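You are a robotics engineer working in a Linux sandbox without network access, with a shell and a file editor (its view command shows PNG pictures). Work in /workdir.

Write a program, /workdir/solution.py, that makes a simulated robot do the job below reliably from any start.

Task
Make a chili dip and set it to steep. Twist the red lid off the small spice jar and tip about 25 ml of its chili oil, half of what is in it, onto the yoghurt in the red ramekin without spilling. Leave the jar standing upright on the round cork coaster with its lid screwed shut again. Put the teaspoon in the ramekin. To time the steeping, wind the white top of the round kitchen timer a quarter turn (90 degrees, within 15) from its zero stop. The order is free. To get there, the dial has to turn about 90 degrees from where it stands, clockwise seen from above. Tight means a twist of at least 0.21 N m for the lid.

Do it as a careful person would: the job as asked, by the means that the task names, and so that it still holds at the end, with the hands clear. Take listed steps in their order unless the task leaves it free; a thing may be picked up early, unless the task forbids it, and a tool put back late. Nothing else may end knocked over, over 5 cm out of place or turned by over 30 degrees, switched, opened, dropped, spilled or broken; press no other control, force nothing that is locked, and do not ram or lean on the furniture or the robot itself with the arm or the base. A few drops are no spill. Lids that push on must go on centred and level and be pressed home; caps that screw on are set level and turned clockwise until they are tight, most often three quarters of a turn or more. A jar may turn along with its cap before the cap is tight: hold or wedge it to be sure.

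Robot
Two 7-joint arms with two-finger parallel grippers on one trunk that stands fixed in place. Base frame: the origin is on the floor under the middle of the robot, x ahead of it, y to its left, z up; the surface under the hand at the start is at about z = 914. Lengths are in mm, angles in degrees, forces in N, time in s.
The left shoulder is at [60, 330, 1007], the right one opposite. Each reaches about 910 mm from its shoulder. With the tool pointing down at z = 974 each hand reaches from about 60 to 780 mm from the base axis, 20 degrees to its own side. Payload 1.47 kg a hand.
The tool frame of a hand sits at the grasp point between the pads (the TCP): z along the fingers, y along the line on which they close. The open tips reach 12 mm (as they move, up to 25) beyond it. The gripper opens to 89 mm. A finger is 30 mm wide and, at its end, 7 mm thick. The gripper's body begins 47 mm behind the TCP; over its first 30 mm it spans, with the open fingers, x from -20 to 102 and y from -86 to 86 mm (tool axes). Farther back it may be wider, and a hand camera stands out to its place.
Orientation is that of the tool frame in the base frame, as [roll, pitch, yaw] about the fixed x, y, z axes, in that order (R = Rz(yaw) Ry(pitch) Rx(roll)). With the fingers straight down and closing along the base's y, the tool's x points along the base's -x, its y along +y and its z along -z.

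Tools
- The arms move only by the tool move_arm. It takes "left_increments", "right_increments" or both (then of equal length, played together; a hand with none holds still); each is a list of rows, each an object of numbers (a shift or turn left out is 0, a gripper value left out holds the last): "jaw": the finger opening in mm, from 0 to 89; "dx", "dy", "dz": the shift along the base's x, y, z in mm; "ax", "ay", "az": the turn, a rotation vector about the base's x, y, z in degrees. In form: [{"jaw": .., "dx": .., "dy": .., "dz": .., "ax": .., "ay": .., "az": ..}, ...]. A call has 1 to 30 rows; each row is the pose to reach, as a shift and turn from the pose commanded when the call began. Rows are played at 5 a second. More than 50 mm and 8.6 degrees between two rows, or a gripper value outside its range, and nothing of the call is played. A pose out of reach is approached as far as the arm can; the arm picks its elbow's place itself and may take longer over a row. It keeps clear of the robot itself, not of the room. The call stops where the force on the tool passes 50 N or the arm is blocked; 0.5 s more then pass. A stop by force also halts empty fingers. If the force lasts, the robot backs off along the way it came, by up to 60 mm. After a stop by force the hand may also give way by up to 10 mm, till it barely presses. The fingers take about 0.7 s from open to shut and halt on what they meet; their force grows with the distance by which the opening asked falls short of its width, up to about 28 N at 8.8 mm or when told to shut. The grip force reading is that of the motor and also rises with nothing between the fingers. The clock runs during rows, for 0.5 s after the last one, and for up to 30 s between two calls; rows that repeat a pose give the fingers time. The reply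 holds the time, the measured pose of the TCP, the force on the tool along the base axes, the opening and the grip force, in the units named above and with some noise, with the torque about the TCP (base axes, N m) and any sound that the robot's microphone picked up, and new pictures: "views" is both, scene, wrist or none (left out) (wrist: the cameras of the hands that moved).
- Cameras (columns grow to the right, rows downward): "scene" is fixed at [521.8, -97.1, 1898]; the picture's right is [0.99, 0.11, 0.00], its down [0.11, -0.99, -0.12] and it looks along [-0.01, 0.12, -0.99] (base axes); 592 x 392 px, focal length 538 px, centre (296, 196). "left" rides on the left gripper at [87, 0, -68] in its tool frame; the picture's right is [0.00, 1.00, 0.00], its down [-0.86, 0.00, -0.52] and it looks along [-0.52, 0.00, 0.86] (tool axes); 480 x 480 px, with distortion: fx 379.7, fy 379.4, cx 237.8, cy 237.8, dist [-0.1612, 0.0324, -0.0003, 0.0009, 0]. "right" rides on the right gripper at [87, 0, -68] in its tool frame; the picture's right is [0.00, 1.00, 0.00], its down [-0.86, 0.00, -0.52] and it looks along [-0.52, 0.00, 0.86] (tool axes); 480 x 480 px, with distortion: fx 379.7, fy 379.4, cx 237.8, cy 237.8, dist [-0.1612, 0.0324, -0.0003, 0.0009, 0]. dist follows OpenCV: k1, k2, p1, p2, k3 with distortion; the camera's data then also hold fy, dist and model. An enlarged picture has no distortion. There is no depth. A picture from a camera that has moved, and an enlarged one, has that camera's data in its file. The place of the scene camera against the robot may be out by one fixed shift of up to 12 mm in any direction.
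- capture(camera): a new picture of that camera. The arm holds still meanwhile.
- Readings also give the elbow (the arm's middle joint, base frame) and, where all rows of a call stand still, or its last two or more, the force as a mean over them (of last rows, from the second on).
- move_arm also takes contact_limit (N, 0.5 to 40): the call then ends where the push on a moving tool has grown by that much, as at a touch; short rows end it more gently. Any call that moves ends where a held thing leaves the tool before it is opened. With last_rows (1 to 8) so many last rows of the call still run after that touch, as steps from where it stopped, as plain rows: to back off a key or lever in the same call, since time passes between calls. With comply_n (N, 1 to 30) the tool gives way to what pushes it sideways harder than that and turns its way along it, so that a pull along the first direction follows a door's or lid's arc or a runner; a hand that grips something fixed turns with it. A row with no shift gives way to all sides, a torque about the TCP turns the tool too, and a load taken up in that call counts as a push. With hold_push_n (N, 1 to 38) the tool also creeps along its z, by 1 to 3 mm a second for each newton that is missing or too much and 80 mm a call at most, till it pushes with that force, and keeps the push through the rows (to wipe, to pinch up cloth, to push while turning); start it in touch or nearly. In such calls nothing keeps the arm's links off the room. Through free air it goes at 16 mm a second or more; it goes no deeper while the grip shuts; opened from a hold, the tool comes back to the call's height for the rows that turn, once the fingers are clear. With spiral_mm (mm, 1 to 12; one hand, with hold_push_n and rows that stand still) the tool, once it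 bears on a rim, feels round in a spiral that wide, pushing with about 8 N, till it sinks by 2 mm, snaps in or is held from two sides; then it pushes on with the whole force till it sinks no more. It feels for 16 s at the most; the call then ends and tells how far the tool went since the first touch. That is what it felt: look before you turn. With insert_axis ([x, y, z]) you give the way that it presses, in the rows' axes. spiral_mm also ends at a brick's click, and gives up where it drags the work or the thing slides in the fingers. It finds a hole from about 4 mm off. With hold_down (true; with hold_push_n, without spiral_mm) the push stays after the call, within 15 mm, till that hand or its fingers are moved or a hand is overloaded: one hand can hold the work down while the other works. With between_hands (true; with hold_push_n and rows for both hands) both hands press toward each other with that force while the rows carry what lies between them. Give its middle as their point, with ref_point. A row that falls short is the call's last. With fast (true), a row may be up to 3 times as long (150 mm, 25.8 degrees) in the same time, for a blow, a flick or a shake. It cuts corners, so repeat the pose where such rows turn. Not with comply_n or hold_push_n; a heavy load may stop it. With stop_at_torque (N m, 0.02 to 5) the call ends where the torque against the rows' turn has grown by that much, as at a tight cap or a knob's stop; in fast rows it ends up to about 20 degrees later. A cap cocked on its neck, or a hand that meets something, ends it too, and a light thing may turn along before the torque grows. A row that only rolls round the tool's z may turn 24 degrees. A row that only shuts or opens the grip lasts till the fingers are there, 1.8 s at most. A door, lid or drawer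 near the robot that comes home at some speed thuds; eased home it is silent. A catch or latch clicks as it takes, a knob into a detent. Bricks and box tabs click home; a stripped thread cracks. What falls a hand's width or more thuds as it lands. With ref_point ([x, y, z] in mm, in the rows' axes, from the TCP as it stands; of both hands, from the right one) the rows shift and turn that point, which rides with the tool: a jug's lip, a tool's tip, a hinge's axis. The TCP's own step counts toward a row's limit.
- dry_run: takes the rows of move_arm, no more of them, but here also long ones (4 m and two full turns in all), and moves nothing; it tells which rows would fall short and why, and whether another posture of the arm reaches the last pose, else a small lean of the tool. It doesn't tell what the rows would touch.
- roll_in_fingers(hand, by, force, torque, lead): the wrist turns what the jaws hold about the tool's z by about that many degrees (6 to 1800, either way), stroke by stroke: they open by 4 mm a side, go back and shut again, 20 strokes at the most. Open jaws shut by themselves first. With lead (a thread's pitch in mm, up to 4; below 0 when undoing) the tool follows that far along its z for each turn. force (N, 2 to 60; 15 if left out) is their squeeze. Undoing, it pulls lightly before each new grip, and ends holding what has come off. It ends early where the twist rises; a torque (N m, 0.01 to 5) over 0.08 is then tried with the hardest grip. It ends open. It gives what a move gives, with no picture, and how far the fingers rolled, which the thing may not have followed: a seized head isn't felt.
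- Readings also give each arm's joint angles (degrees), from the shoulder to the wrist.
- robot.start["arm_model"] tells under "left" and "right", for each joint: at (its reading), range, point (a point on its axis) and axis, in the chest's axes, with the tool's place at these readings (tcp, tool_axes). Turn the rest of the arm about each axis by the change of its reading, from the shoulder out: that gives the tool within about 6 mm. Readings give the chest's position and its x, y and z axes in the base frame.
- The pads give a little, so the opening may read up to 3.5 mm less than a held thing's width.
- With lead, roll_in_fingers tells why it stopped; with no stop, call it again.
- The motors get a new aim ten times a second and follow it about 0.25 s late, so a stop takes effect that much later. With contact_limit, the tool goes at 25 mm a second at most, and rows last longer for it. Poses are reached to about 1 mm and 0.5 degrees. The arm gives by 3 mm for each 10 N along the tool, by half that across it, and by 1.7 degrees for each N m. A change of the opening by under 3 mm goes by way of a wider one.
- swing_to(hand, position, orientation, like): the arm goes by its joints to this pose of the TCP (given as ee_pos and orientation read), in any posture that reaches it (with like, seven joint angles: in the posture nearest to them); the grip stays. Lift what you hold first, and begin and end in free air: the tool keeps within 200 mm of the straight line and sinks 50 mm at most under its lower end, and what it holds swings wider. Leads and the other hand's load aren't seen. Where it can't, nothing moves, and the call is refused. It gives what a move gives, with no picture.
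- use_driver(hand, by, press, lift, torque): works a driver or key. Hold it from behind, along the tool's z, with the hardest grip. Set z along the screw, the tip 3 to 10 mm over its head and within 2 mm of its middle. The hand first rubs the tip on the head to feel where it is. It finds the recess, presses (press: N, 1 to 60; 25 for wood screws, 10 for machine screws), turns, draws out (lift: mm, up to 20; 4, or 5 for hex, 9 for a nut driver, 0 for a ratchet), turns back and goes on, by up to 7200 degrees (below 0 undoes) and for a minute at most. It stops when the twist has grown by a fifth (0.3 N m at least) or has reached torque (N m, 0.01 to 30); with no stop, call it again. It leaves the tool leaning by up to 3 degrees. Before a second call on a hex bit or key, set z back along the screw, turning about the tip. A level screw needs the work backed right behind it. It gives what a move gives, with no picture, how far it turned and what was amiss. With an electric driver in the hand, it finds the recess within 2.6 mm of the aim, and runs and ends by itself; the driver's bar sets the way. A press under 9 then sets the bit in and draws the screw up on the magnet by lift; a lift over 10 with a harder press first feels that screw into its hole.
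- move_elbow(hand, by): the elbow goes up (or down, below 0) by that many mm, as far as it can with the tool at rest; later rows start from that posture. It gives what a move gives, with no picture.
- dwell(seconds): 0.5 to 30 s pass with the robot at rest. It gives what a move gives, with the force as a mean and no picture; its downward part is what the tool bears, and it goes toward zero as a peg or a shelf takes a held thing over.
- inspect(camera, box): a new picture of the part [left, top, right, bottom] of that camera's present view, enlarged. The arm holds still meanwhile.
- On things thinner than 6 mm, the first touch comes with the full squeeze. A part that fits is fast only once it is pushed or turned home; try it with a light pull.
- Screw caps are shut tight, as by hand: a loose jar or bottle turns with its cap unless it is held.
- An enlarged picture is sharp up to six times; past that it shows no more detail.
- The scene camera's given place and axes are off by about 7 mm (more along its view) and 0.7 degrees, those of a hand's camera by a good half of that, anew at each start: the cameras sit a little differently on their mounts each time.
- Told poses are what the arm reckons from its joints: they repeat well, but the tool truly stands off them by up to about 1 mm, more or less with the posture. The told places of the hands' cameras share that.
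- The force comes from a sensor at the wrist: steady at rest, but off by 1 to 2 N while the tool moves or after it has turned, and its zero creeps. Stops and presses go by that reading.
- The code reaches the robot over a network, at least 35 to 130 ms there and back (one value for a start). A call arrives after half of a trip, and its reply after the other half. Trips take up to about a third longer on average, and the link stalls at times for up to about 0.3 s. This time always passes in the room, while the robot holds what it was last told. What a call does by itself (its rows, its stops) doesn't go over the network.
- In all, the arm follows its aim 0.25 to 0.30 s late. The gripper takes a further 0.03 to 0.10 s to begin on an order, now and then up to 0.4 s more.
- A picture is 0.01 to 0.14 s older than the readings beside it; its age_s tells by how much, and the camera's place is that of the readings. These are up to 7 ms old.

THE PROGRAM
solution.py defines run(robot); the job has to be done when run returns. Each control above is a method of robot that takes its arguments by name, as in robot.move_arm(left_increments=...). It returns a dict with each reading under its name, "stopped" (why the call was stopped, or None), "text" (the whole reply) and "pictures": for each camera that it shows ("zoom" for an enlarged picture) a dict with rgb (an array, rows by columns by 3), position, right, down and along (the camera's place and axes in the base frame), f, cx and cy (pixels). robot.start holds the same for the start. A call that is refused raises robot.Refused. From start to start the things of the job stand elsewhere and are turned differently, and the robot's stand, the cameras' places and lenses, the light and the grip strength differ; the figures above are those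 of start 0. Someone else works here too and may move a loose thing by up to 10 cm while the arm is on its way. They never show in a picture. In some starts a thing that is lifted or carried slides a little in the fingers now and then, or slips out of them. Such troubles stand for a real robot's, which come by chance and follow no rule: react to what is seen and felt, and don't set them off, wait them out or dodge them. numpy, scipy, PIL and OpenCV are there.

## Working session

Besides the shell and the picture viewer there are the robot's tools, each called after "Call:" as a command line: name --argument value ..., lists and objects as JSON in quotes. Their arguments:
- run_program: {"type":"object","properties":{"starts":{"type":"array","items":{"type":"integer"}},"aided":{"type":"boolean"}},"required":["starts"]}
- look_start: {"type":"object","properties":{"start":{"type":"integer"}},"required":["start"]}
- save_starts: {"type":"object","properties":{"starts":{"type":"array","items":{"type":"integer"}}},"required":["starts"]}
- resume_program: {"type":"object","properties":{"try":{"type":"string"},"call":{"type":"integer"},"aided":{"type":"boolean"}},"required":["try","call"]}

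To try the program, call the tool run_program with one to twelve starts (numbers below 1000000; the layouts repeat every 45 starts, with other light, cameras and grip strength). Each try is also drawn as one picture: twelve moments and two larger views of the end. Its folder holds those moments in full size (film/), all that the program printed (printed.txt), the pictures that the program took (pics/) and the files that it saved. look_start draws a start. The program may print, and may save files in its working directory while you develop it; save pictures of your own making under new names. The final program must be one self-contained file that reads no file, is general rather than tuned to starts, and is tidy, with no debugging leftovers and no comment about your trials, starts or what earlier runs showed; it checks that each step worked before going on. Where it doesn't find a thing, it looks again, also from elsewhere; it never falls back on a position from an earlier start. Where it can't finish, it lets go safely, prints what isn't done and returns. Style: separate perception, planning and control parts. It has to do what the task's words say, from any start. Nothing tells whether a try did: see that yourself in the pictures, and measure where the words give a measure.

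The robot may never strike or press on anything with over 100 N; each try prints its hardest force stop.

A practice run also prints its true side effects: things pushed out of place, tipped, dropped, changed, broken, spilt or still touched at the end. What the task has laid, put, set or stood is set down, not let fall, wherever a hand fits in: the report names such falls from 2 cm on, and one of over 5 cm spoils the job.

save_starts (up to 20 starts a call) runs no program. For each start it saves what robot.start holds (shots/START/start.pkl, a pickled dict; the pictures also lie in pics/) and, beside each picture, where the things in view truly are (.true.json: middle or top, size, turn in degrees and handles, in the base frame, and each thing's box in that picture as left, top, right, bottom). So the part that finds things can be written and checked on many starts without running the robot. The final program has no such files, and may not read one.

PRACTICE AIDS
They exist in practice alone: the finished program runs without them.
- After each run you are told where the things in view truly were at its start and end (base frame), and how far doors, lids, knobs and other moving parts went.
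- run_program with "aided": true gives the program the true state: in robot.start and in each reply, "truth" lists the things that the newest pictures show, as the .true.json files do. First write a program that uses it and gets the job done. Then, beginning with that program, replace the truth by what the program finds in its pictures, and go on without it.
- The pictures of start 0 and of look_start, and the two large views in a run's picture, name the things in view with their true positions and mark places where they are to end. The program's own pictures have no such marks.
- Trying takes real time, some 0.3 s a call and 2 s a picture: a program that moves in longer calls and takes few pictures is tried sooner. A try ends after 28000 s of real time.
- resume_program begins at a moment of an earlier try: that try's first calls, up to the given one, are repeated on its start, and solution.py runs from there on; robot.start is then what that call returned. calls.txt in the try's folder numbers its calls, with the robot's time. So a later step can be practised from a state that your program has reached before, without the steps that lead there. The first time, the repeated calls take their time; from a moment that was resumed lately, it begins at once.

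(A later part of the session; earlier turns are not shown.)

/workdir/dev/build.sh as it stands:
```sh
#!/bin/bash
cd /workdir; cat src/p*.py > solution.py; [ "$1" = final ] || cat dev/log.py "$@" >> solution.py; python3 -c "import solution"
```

Call:
run_program --starts '[1164,932,936]'

```text
start 1164: the program ran to its end; ended at 285 s after 142 calls; force stops 0; side effects: none; picture: runs/038_start1164/film.png
truly, at the start (base frame, mm): spice jar middle [508.0, 97.0, 964.0], turned 143.0 degrees; ramekin middle [445.0, -122.0, 937.0], turned -127.0 degrees; coaster middle [654.0, 36.0, 917.0], turned -141.0 degrees; teaspoon middle [752.0, -305.0, 921.0], turned 95.0 degrees; dial middle [692.0, 208.0, 962.0], turned to 0.0 degrees (shut 0.0, open 355.0); lid middle [508.0, 97.0, 1008.0], turned 143.0 degrees; grass leaves middle [646.0, 358.0, 1092.0], turned to 1.4 degrees (shut -85.0, open 70.0); grass leaves middle [694.0, 327.0, 1073.0], turned to 0.3 degrees (shut -85.0, open 70.0); succulent middle [650.0, -320.0, 966.0], turned 20.0 degrees; kitchen timer middle [692.0, 208.0, 931.0], turned -33.0 degrees; grass leaves middle [648.0, 439.0, 1108.0], turned to 0.8 degrees (shut -85.0, open 70.0); grass leaves middle [671.0, 431.0, 1154.0], turned to 0.8 degrees (shut -85.0, open 70.0); grass leaves middle [725.0, 370.0, 1157.0], turned to 0.0 degrees (shut -85.0, open 70.0); grass leaves middle [705.0, 400.0, 1160.0], turned to 0.0 degrees (shut -85.0, open 70.0)
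truly, at the end (base frame, mm): spice jar middle [508.0, 97.0, 964.0], turned 143.0 degrees; ramekin middle [445.0, -122.0, 937.0], turned -127.0 degrees; coaster middle [654.0, 36.0, 917.0], turned -141.0 degrees; teaspoon middle [477.0, -123.0, 956.0], turned 179.0 degrees; dial middle [692.0, 208.0, 962.0], turned to 0.0 degrees (shut 0.0, open 355.0); grass leaves middle [648.0, 439.0, 1108.0], turned to 0.8 degrees (shut -85.0, open 70.0); grass leaves middle [646.0, 358.0, 1092.0], turned to 1.4 degrees (shut -85.0, open 70.0); grass leaves middle [671.0, 431.0, 1154.0], turned to 0.8 degrees (shut -85.0, open 70.0); grass leaves middle [705.0, 400.0, 1160.0], turned to 0.0 degrees (shut -85.0, open 70.0)
truly, parts that move: dial turns from 0 (shut) to 355 (open) degrees: 0 at the start, 0 to 0 on the way, 0 at the end; grass leaves turns from -85 (shut) to 70 (open) degrees: 1.4 at the start, 0 to 1.4 on the way, 0 at the end; grass leaves turns from -85 (shut) to 70 (open) degrees: 0.3 at the start, 0 to 0.3 on the way, 0.3 at the end; grass leaves turns from -85 (shut) to 70 (open) degrees: 0.8 at the start, 0.8 to 0.8 on the way, 0.8 at the end; grass leaves turns from -85 (shut) to 70 (open) degrees: 0.2 at the start, 0.1 to 0.2 on the way, 0.2 at the end; grass leaves turns from -85 (shut) to 70 (open) degrees: 0 at the start, 0 to 0 on the way, 0 at the end; grass leaves turns from -85 (shut) to 70 (open) degrees: 0 at the start, 0 to 0 on the way, 0 at the end; grass leaves turns from -85 (shut) to 70 (open) degrees: 0.1 at the start, 0.1 to 0.1 on the way, 0.1 at the end
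True
sim time 285.0 calls 142 cpu 14

start 932: the program ran to its end; ended at 148 s after 78 calls; force stops 0; side effects: none; picture: runs/038_start932/film.png
truly, at the start (base frame, mm): spice jar middle [525.0, 152.0, 964.0], turned -42.0 degrees; ramekin middle [364.0, -183.0, 937.0], turned -149.0 degrees; coaster middle [638.0, 200.0, 917.0], turned 151.0 degrees; teaspoon middle [757.0, -292.0, 921.0], turned -90.0 degrees; dial middle [507.0, 286.0, 962.0], turned to 0.0 degrees (shut 0.0, open 355.0); lid middle [525.0, 152.0, 1008.0], turned -42.0 degrees; grass leaves middle [596.0, 358.0, 1092.0], turned to 1.4 degrees (shut -85.0, open 70.0); kitchen timer middle [507.0, 286.0, 931.0], turned 91.0 degrees; grass leaves middle [644.0, 327.0, 1073.0], turned to 0.3 degrees (shut -85.0, open 70.0); grass leaves middle [675.0, 370.0, 1157.0], turned to 0.0 degrees (shut -85.0, open 70.0); grass leaves middle [621.0, 431.0, 1154.0], turned to 0.8 degrees (shut -85.0, open 70.0); grass leaves middle [598.0, 439.0, 1108.0], turned to 0.8 degrees (shut -85.0, open 70.0); grass leaves middle [655.0, 400.0, 1160.0], turned to 0.0 degrees (shut -85.0, open 70.0); succulent middle [600.0, -320.0, 966.0], turned 20.0 degrees; grass leaves middle [717.0, 327.0, 1084.0], turned to 0.1 degrees (shut -85.0, open 70.0); grass leaves middle [730.0, 333.0, 1124.0], turned to 0.2 degrees (shut -85.0, open 70.0)
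truly, at the end (base frame, mm): spice jar middle [525.0, 152.0, 964.0], turned -42.0 degrees; ramekin middle [364.0, -183.0, 937.0], turned -149.0 degrees; coaster middle [638.0, 200.0, 917.0], turned 151.0 degrees; teaspoon middle [347.0, -157.0, 956.0], turned -62.0 degrees; dial middle [507.0, 286.0, 962.0], turned to 0.0 degrees (shut 0.0, open 355.0); grass leaves middle [598.0, 439.0, 1108.0], turned to 0.8 degrees (shut -85.0, open 70.0); grass leaves middle [596.0, 358.0, 1092.0], turned to 1.4 degrees (shut -85.0, open 70.0); grass leaves middle [621.0, 431.0, 1154.0], turned to 0.8 degrees (shut -85.0, open 70.0); grass leaves middle [655.0, 400.0, 1160.0], turned to 0.0 degrees (shut -85.0, open 70.0); kitchen timer middle [507.0, 286.0, 931.0], turned 91.0 degrees; grass leaves middle [675.0, 370.0, 1157.0], turned to 0.0 degrees (shut -85.0, open 70.0); grass leaves middle [644.0, 327.0, 1073.0], turned to 0.3 degrees (shut -85.0, open 70.0); grass leaves middle [674.0, 464.0, 1125.0], turned to 0.0 degrees (shut -85.0, open 70.0); lid middle [525.0, 152.0, 1008.0], turned -42.0 degrees; grass leaves middle [668.0, 490.0, 1105.0], turned to 0.0 degrees (shut -85.0, open 70.0); measuring jug middle [600.0, -530.0, 986.0], turned 100.0 degrees
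truly, parts that move: dial turns from 0 (shut) to 355 (open) degrees: 0 at the start, 0 to 0 on the way, 0 at the end; grass leaves turns from -85 (shut) to 70 (open) degrees: 1.4 at the start, 0 to 1.4 on the way, 0 at the end; grass leaves turns from -85 (shut) to 70 (open) degrees: 0.3 at the start, 0 to 0.3 on the way, 0.3 at the end; grass leaves turns from -85 (shut) to 70 (open) degrees: 0.8 at the start, 0.8 to 0.8 on the way, 0.8 at the end; grass leaves turns from -85 (shut) to 70 (open) degrees: 0.1 at the start, 0.1 to 0.2 on the way, 0.2 at the end; grass leaves turns from -85 (shut) to 70 (open) degrees: 0 at the start, 0 to 0 on the way, 0 at the end; grass leaves turns from -85 (shut) to 70 (open) degrees: 0 at the start, 0 to 0 on the way, 0 at the end; grass leaves turns from -85 (shut) to 70 (open) degrees: 0.1 at the start, 0.1 to 0.1 on the way, 0.1 at the end
True
sim time 148.5 calls 78 cpu 10

start 936: the program ran to its end; ended at 479 s after 255 calls; force stops 0; side effects: none; picture: runs/038_start936/film.png
truly, at the start (base frame, mm): spice jar middle [461.0, 135.0, 964.0], turned -98.0 degrees; ramekin middle [414.0, -224.0, 937.0], turned -66.0 degrees; coaster middle [611.0, 245.0, 917.0], turned -150.0 degrees; teaspoon middle [650.0, -103.0, 921.0], turned -137.0 degrees; dial middle [575.0, 413.0, 962.0], turned to 0.0 degrees (shut 0.0, open 355.0); lid middle [461.0, 135.0, 1008.0], turned -98.0 degrees; grass leaves middle [646.0, 408.0, 1092.0], turned to 1.4 degrees (shut -85.0, open 70.0); grass leaves middle [694.0, 377.0, 1073.0], turned to 0.3 degrees (shut -85.0, open 70.0); kitchen timer middle [575.0, 413.0, 931.0], turned 101.0 degrees; grass leaves middle [648.0, 489.0, 1108.0], turned to 0.8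 degrees (shut -85.0, open 70.0); grass leaves middle [671.0, 481.0, 1154.0], turned to 0.8 degrees (shut -85.0, open 70.0); grass leaves middle [705.0, 450.0, 1160.0], turned to 0.0 degrees (shut -85.0, open 70.0); grass leaves middle [725.0, 420.0, 1157.0], turned to 0.0 degrees (shut -85.0, open 70.0)
truly, at the end (base frame, mm): spice jar middle [461.0, 135.0, 964.0], turned -98.0 degrees; ramekin middle [414.0, -224.0, 937.0], turned -66.0 degrees; coaster middle [611.0, 245.0, 917.0], turned -150.0 degrees; teaspoon middle [445.0, -233.0, 956.0], turned 165.0 degrees; dial middle [575.0, 413.0, 962.0], turned to 0.0 degrees (shut 0.0, open 355.0); lid middle [461.0, 135.0, 1008.0], turned -98.0 degrees; grass leaves middle [646.0, 408.0, 1092.0], turned to 1.4 degrees (shut -85.0, open 70.0); grass leaves middle [648.0, 489.0, 1108.0], turned to 0.8 degrees (shut -85.0, open 70.0); grass leaves middle [671.0, 481.0, 1154.0], turned to 0.8 degrees (shut -85.0, open 70.0); kitchen timer middle [575.0, 413.0, 931.0], turned 101.0 degrees; grass leaves middle [705.0, 450.0, 1160.0], turned to 0.0 degrees (shut -85.0, open 70.0)
truly, parts that move: dial turns from 0 (shut) to 355 (open) degrees: 0 at the start, 0 to 0 on the way, 0 at the end; grass leaves turns from -85 (shut) to 70 (open) degrees: 1.4 at the start, 0 to 1.4 on the way, 0 at the end; grass leaves turns from -85 (shut) to 70 (open) degrees: 0.3 at the start, 0 to 0.3 on the way, 0.3 at the end; grass leaves turns from -85 (shut) to 70 (open) degrees: 0.8 at the start, 0.8 to 0.8 on the way, 0.8 at the end; grass leaves turns from -85 (shut) to 70 (open) degrees: 0.1 at the start, 0.1 to 0.2 on the way, 0.1 at the end; grass leaves turns from -85 (shut) to 70 (open) degrees: 0 at the start, 0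 to 0 on the way, 0 at the end; grass leaves turns from -85 (shut) to 70 (open) degrees: 0.1 at the start, 0.1 to 0.1 on the way, 0.1 at the end; grass leaves turns from -85 (shut) to 70 (open) degrees: 0 at the start, 0 to 0 on the way, 0 at the end
Trouble: the teaspoon slipped out of the right hand
Trouble: the teaspoon slipped out of the left hand
True
sim time 479.0 calls 255 cpu 20
```

```bash
cd /workdir; for s in 936 1164; do echo == $s; grep -nE "^(>|!|<)" runs/038_start$s/log.txt | grep -vE "note|clear_look|tour" | cut -c1-200 | head -90; done
```

```text
== 936
33:< calibrate_mounts() = {'left': array([ 0.7,  0.6, -2.2,  0.2, -0.1, -0.5]), 'right': array([-6.1, -5.7
39:> put_in_ramekin()
40:> pick_up()
41:> approach(teaspoon, (.,.))
42:< choose = (right,opt(31 P[ 618.5 -132.8  938.7]y-136s[0. 0.] w155 m91))
54:< approach = (right,P[ 620.6 -131.2  938.7]y-136s[0. 0.])
59:< pick_up = right
60:> put_aside(right)
61:< choose = (right,opt(0 P[509.1 -55.  937.2]y-76s[-0.2  0.1] w107 m152))
62:> set_down(right, P[509.1 -55.  937.2]y-76s[-0.2  0.1])
64:! set_down Trouble('the teaspoon slipped out of the right hand')
65:> withdraw()
70:> put_in_ramekin()
105:> pick_up()
106:> approach(teaspoon, (.,.))
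107:< choose = (right,opt(30 P[ 614.1 -132.6  938.7]y-137s[0. 0.] w157 m95))
119:< approach = (right,P[ 614.7 -132.9  938.7]y-137s[0. 0.])
124:< pick_up = right
125:> put_aside(right)
126:< choose = (right,opt(0 P[517.  -52.5 937.1]y-62s[0. 0.] w94 m145))
127:> set_down(right, P[517.  -52.5 937.1]y-62s[0. 0.])
134:< put_aside = P[500. -20. 914.]y0z[ 0.   0.  57.3]
135:> pick_up()
136:> approach(teaspoon, (.,.))
170:< choose = (left,opt(0 P[487.6   3.9 938.7]y118s[0. 0.] w155 m142))
186:< approach = (left,P[486.7   4.1 938.7]y118s[0. 0.])
191:< pick_up = left
192:> lower_into_ramekin(left)
193:> approach(ramekin, (.,.))
194:< choose = (left,opt(4 P[ 439.2 -232.7  991.1]y-15s[  0.4 -41.9] w41 m122))
197:! approach Trouble('the teaspoon slipped out of the left hand')
198:> withdraw()
203:> put_in_ramekin()
237:> pick_up()
238:> approach(teaspoon, (.,.))
239:< choose = (left,opt(9 P[454.2  74.3 938.7]y117s[0. 0.] w150 m204))
253:< approach = (left,P[453.4  75.  938.7]y117s[0. 0.])
258:< pick_up = left
259:> lower_into_ramekin(left)
260:> approach(ramekin, (.,.))
261:< choose = (left,opt(4 P[ 439.5 -232.6  991.5]y-15s[ -0.  -42.2] w41 m123))
272:< approach = (left,P[ 440.9 -232.9  991.5]y-15s[ -0.  -42.2])
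277:> is_in_ramekin()
279:> shows_in_ramekin(right)
285:< handle_over_rim(P[ 415.4 -225.1  914. ]y0z[ 0.   0.  57.3]) = True
286:< shows_in_ramekin = True
288:< is_in_ramekin = True
== 1164
33:< calibrate_mounts() = {'left': array([-1.6,  1.7,  0.2,  0. ,  0.2,  0.2]), 'right': array([ 3. ,  2.2
39:> put_in_ramekin()
40:> pick_up()
41:> approach(teaspoon, (.,.))
42:< choose = (right,opt(58 P[ 747.1 -256.5  942.8]y92s[-7.3 29.5] w274 m14))
53:< approach = (right,P[ 745.3 -257.4  942.8]y93s[-7.3 29.5])
58:< pick_up = right
59:> put_aside(right)
60:< choose = (right,opt(0 P[396.5   5.2 945. ]y-72s[-7.3 29.4] w117 m223))
61:> set_down(right, P[396.5   5.2 945. ]y-72s[-7.3 29.4])
69:< put_aside = P[380.  40. 914.]y0z[ 0.   0.  57.3]
70:> pick_up()
71:> approach(teaspoon, (.,.))
105:< choose = (left,opt(0 P[370.7  68.  938.7]y-69s[0. 0.] w331 m261))
120:< approach = (left,P[370.8  67.9 938.7]y-70s[0. 0.])
125:< pick_up = left
126:> lower_into_ramekin(left)
127:> approach(ramekin, (.,.))
128:< choose = (left,opt(3 P[ 474.1 -123.4  991.9]y-180s[ 0.2 41.7] w228 m168))
142:< choose = (left,opt(0 P[ 472.4 -123.   991.9]y-180s[ 0.2 41.7] w228 m169))
156:< approach = (left,P[ 472.5 -122.9  991.9]y-180s[ 0.2 41.7])
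161:> is_in_ramekin()
163:> shows_in_ramekin(right)
169:< handle_over_rim(P[ 445.7 -122.5  914. ]y0z[ 0.   0.  57.3]) = True
170:< shows_in_ramekin = True
172:< is_in_ramekin = True
```

```bash
cd /workdir; sed -n '54,70p;186,202p' runs/038_start936/log.txt | cut -c1-330; dev/build.sh final; awk 'length>100' solution.py | wc -l; wc -l solution.py; python3 -m pyflakes solution.py 2>&1 | head; diff <(cat src_037/p*.py) solution.py
```

```text
< approach = (right,P[ 620.6 -131.2  938.7]y-136s[0. 0.])
   51 t101 r n6 {'contact_limit': 4.0} p[620.2, -131.0, 950.2] o[-179.7, 0.0, 44.3] F[-0.2, -0.3, -0.2] T[0.04, -0.04, -0.01] w45.6 j7 -25.1 j[20 25  0 86  0 69] e[ 222 -272 1250]
   52 t105 r n17 {'contact_limit': 3.0} p[620.7, -131.1, 937.1] o[-179.8, -0.1, 44.4] F[0.2, 0.1, 1.1] T[-0.01, 0.0, 0.01] w45.6 j7 -25.1 j[20 26  0 88  0 67] e[ 224 -272 1249] stopped in row 15 (right hand): the force on the tool changed by as much as was asked; the commanded pose now lies on the row's line, as far along as the
   53 t106 r n1  p[620.3, -131.1, 939.1] o[-179.7, -0.1, 44.3] F[0.0, 0.3, -0.1] T[-0.04, 0.01, 0.0] w45.6 j7 -25.1 j[20 26  0 88  0 67] e[ 223 -272 1249]
   54 t107 r n3  p[620.4, -131.1, 939.2] o[-179.7, -0.1, 44.3] F[0.2, 0.1, -0.2] T[0.0, 0.03, 0.0] w28.3 j7 -25.1 j[20 25  0 88  0 67] e[ 223 -272 1249]
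< pick_up = right
> put_aside(right)
< choose = (right,opt(0 P[509.1 -55.  937.2]y-76s[-0.2  0.1] w107 m152))
> set_down(right, P[509.1 -55.  937.2]y-76s[-0.2  0.1])
   56 t110 r n28  p[620.9, -131.3, 1030.3] o[-179.8, -0.2, 44.3] F[-0.1, 0.4, 1.5] T[-0.05, 0.01, -0.01] w0.0 j7 -24.9 j[19 24  0 74  0 81] e[ 219 -274 1252] stopped in row 8 (right hand): the held thing left the tool; the commanded pose is now the measured one
! set_down Trouble('the teaspoon slipped out of the right hand')
> withdraw()
   57 t110 l n1  p[270.0, 399.7, 1249.8] o[-179.9, -0.1, -110.1] F[1.2, -0.7, -0.7] T[0.1, 0.21, 0.05] w88.8 j7 -96.4 j[ 41 -44 -23  98 -18 122] e[ -54  454 1252]
   58 t112 r n2  p[620.5, -131.3, 1028.6] o[-179.7, -0.1, 44.3] F[0.0, -0.2, -0.1] T[0.03, -0.01, 0.01] w30.0 j7 -24.9 j[19 24  0 75  0 81] e[ 219 -274 1252]
   59 t114 r n10  p[620.9, -132.0, 1127.1] o[179.4, -2.0, 44.3] F[0.3, -0.1, -0.8] T[0.02, 0.02, 0.0] w30.0 j7 -24.8 j[19 28  0 53  0 97] e[ 234 -269 1241]
   60 t118 r n15  p[269.5, -400.2, 1248.0] o[-179.9, -0.1, 109.8] F[0.0, -0.4, 0.6] T[0.08, 0.0, 0.0] w30.0 j7 -111.0 j[ 15 -38 -14  99 -10 118] e[ -74 -379 1268]
> put_in_ramekin()
< approach = (left,P[486.7   4.1 938.7]y118s[0. 0.])
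   174 t327 l n6 {'contact_limit': 4.0} p[487.1, 4.2, 950.7] o[179.8, -0.1, -62.1] F[0.0, -0.1, 0.1] T[0.02, -0.01, 0.01] w24.8 j7 -27.9 j[ 52  14 -16 103   4  64] e[ 146  245 1279]
   175 t330 l n17 {'contact_limit': 3.0} p[487.7, 3.8, 938.4] o[179.8, -0.1, -62.1] F[0.0, -0.3, 0.5] T[0.04, 0.0, -0.01] w24.8 j7 -28.0 j[ 51  15 -16 104   5  62] e[ 148  242 1277] stopped in row 15 (left hand): the force on the tool changed by as much as was asked; the commanded pose now lies on the row's line, as far along as
   176 t331 l n1  p[487.7, 3.8, 938.4] o[179.8, -0.1, -62.1] F[-0.1, -0.4, 0.3] T[0.05, -0.01, 0.0] w24.8 j7 -28.0 j[ 51  15 -16 104   5  62] e[ 148  242 1277]
   177 t333 l n3  p[487.6, 3.8, 938.4] o[179.8, -0.1, -61.6] F[-0.2, -0.2, 0.1] T[0.02, -0.02, 0.0] w8.1 j7 -27.5 j[ 51  15 -16 104   5  62] e[ 148  242 1277]
< pick_up = left
> lower_into_ramekin(left)
> approach(ramekin, (.,.))
< choose = (left,opt(4 P[ 439.2 -232.7  991.1]y-15s[  0.4 -41.9] w41 m122))
< clear_look(left, [ 412.  -225.2  954. ], 55.00, [[-1.   0.3  0. ]  [ 0.3  1.   0. ]  [ 0.   0.  -1. ]]) = P[ 405.2 -130.1 1083.1]y-15s[0. 0.]
   179 t337 l n30  p[478.1, -10.9, 1070.4] o[179.9, 0.0, -76.4] F[-0.5, 0.0, 0.3] T[-0.01, -0.05, -0.01] w0.0 j7 -39.1 j[ 49  13 -12  84   3  83] e[ 143  250 1282] stopped in row 14 (left hand): the held thing left the tool; the commanded pose is now the measured one
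! approach Trouble('the teaspoon slipped out of the left hand')
> withdraw()
   180 t338 l n2  p[478.2, -10.6, 1070.4] o[179.9, 0.1, -76.4] F[0.0, 0.1, 0.1] T[-0.02, 0.0, -0.01] w30.0 j7 -39.1 j[ 49  13 -12  84   3  83] e[ 143  250 1282]
   181 t341 l n11  p[478.5, -10.5, 1170.1] o[179.9, 0.1, -76.4] F[0.1, -0.1, 0.0] T[0.01, 0.01, -0.01] w30.0 j7 -39.4 j[ 47  20 -11  58   4 103] e[ 168  230 1265]
   182 t344 l n15  p[270.2, 399.5, 1250.4] o[-179.8, 0.0, -109.7] F[-0.3, 0.2, 0.2] T[-0.02, -0.05, -0.03] w30.0 j7 -93.2 j[ 45 -45 -24  98 -20 123] e[ -48  466 1249]
   183 t345 r n1  p[270.3, -399.7, 1249.8] o[-179.7, -0.1, 110.1] F[0.1, -0.4, -0.1] T[0.06, 0.01, -0.01] w36.4 j7 -113.7 j[ 11 -37 -13  99  -9 118] e[ -72 -366 1271]
0
2195 solution.py
python3.13: No module named pyflakes
684,685c684,686
<     """Whether the spoon's handle stands out over the ramekin's rim."""
<     radii = np.arange(56.0, 84.0, 3.0)
---
>     """Whether the spoon's handle stands out over the ramekin's rim, as a stripe whose colour
>     differs from that on either side."""
>     radii = np.arange(50.0, 84.0, 2.0)
687,691c688,695
<                       for aside in (0.0, -11.0, 11.0)])
<     spots = np.array([lines @ turn([0, 0, bearing]).T for bearing in range(0, 360, 2)])
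<     values, seen = view.read("steel", ramekin.p + spots)
<     middle, left, right = values.mean(2).T
<     return bool(((middle - np.maximum(left, right)) * seen.all((1, 2))).max() > 0.35)
---
>                       for aside in (0.0, -9.0, 9.0)])
>     pixels = view.project(ramekin.p + np.array([lines @ turn([0, 0, bearing]).T
>                                                 for bearing in range(360)]))
>     tones = np.log(sample(cv2.GaussianBlur(view.rgb.astype(np.float32), (0, 0), 2.0), pixels) + 8)
>     middle, left, right = np.moveaxis(tones, 1, 0)
>     contrast = np.sqrt(np.maximum(((middle - left) * (middle - right)).sum(-1), 0.0))
>     stripes = ramp(contrast, 0.2, 0.6).mean(1) * view.clear(pixels).all((1, 2))
>     return bool(stripes.max() > 0.6)
956c960
< # Grips on the spoon as (place along it, yaw against it, lean). The handy ones pinch the handle
---
> # Grips on the spoon as (place along it, lean toward its bowl). The handy ones pinch the handle
958,959c962,963
< HANDY_GRIPS = [(-20, 0, 0), (-20, 180, 0), (-28, 0, 0), (-28, 180, 0)]
< CORNER_GRIPS = [(46, 0, 0), (46, 180, 0), (46, 0, -30), (-52, 0, 0), (-52, 180, 0), (-30, 180, -30)]
---
> HANDY_GRIPS = [(-20, 0), (-28, 0)]
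> CORNER_GRIPS = [(4, 0), (46, 0), (-52, 0), (2, 30), (36, 30), (-8, -30)]
1041c1045
<     return 29.0 if place > 25.0 else 8.0
---
>     return 29.0 if place > 25.0 else 7.5
1044,1045c1048,1055
< def spoon_options(spoon, obstacles, hands, cornered):
<     """Grips on the spoon; the handy ones come first unless the hand has felt it cornered."""
---
> def pinch_overlap(place, lean, option):
>     """How far the spoon stands up beside the higher fingertip once the lower has touched down."""
>     height = np.interp(place + 15.0 * np.sign(lean), SPOON_PROFILE[:, 0], SPOON_PROFILE[:, 2])
>     return height - (option.opening + spoon_width(place)) / 2 * abs(option.pose.R[2, 1])
> 
> 
> def spoon_options(spoon, obstacles, hands, failed):
>     """Grips on the spoon; those like the failed poses, given in its frame, come last."""
1047c1057
<     for hand, (place, yaw, lean) in itertools.product(hands, HANDY_GRIPS + CORNER_GRIPS):
---
>     for hand, (place, lean), flip in itertools.product(hands, HANDY_GRIPS + CORNER_GRIPS, (1, -1)):
1049,1052c1059,1065
<         option = crosswise_option(hand, tips, tool_axes(yaw_of(spoon.R[:, 0]) + yaw, lean),
<                                   spoon_width(place), spoon_width(place) + 17.0, obstacles)
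<         if (place, yaw, lean) in CORNER_GRIPS:
<             option.cost += -100.0 if cornered else 25.0
---
>         axes = tool_axes(yaw_of(flip * spoon.R[:, 0]), -flip * lean)
>         option = crosswise_option(hand, tips, axes, spoon_width(place), spoon_width(place) + 17.0,
>                                   obstacles)
>         grip = spoon.seeing(option.pose)
>         option.cost += (25.0 * ((place, lean) in CORNER_GRIPS)
>                         + 25.0 * max(0.0, 5.0 - pinch_overlap(place, lean, option))
>                         + 100.0 * sum(np.linalg.norm(grip.p - other.p) < 12.0 for other in failed))
1963c1976
<         self.cornered, self.let_go = False, False
---
>         self.failed_grips, self.let_go = [], False
1971c1984
<                                         self.cornered),
---
>                                         self.failed_grips),
1973c1986,1987
<         width = spoon_width(counter.places[SPOON].to_local(grip.p)[0])
---
>         self.failed_grips.append(counter.places[SPOON].seeing(grip))
>         width = spoon_width(self.failed_grips[-1].p[0])
1975,1976c1989
<         self.cornered = touched and arm.aim.p[2] > grip.p[2] + 5.0
<         if self.cornered or not touched:
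---
>         if not touched or arm.aim.p[2] > grip.p[2] + 5.0:
1979a1993
>         self.failed_grips.clear()
```

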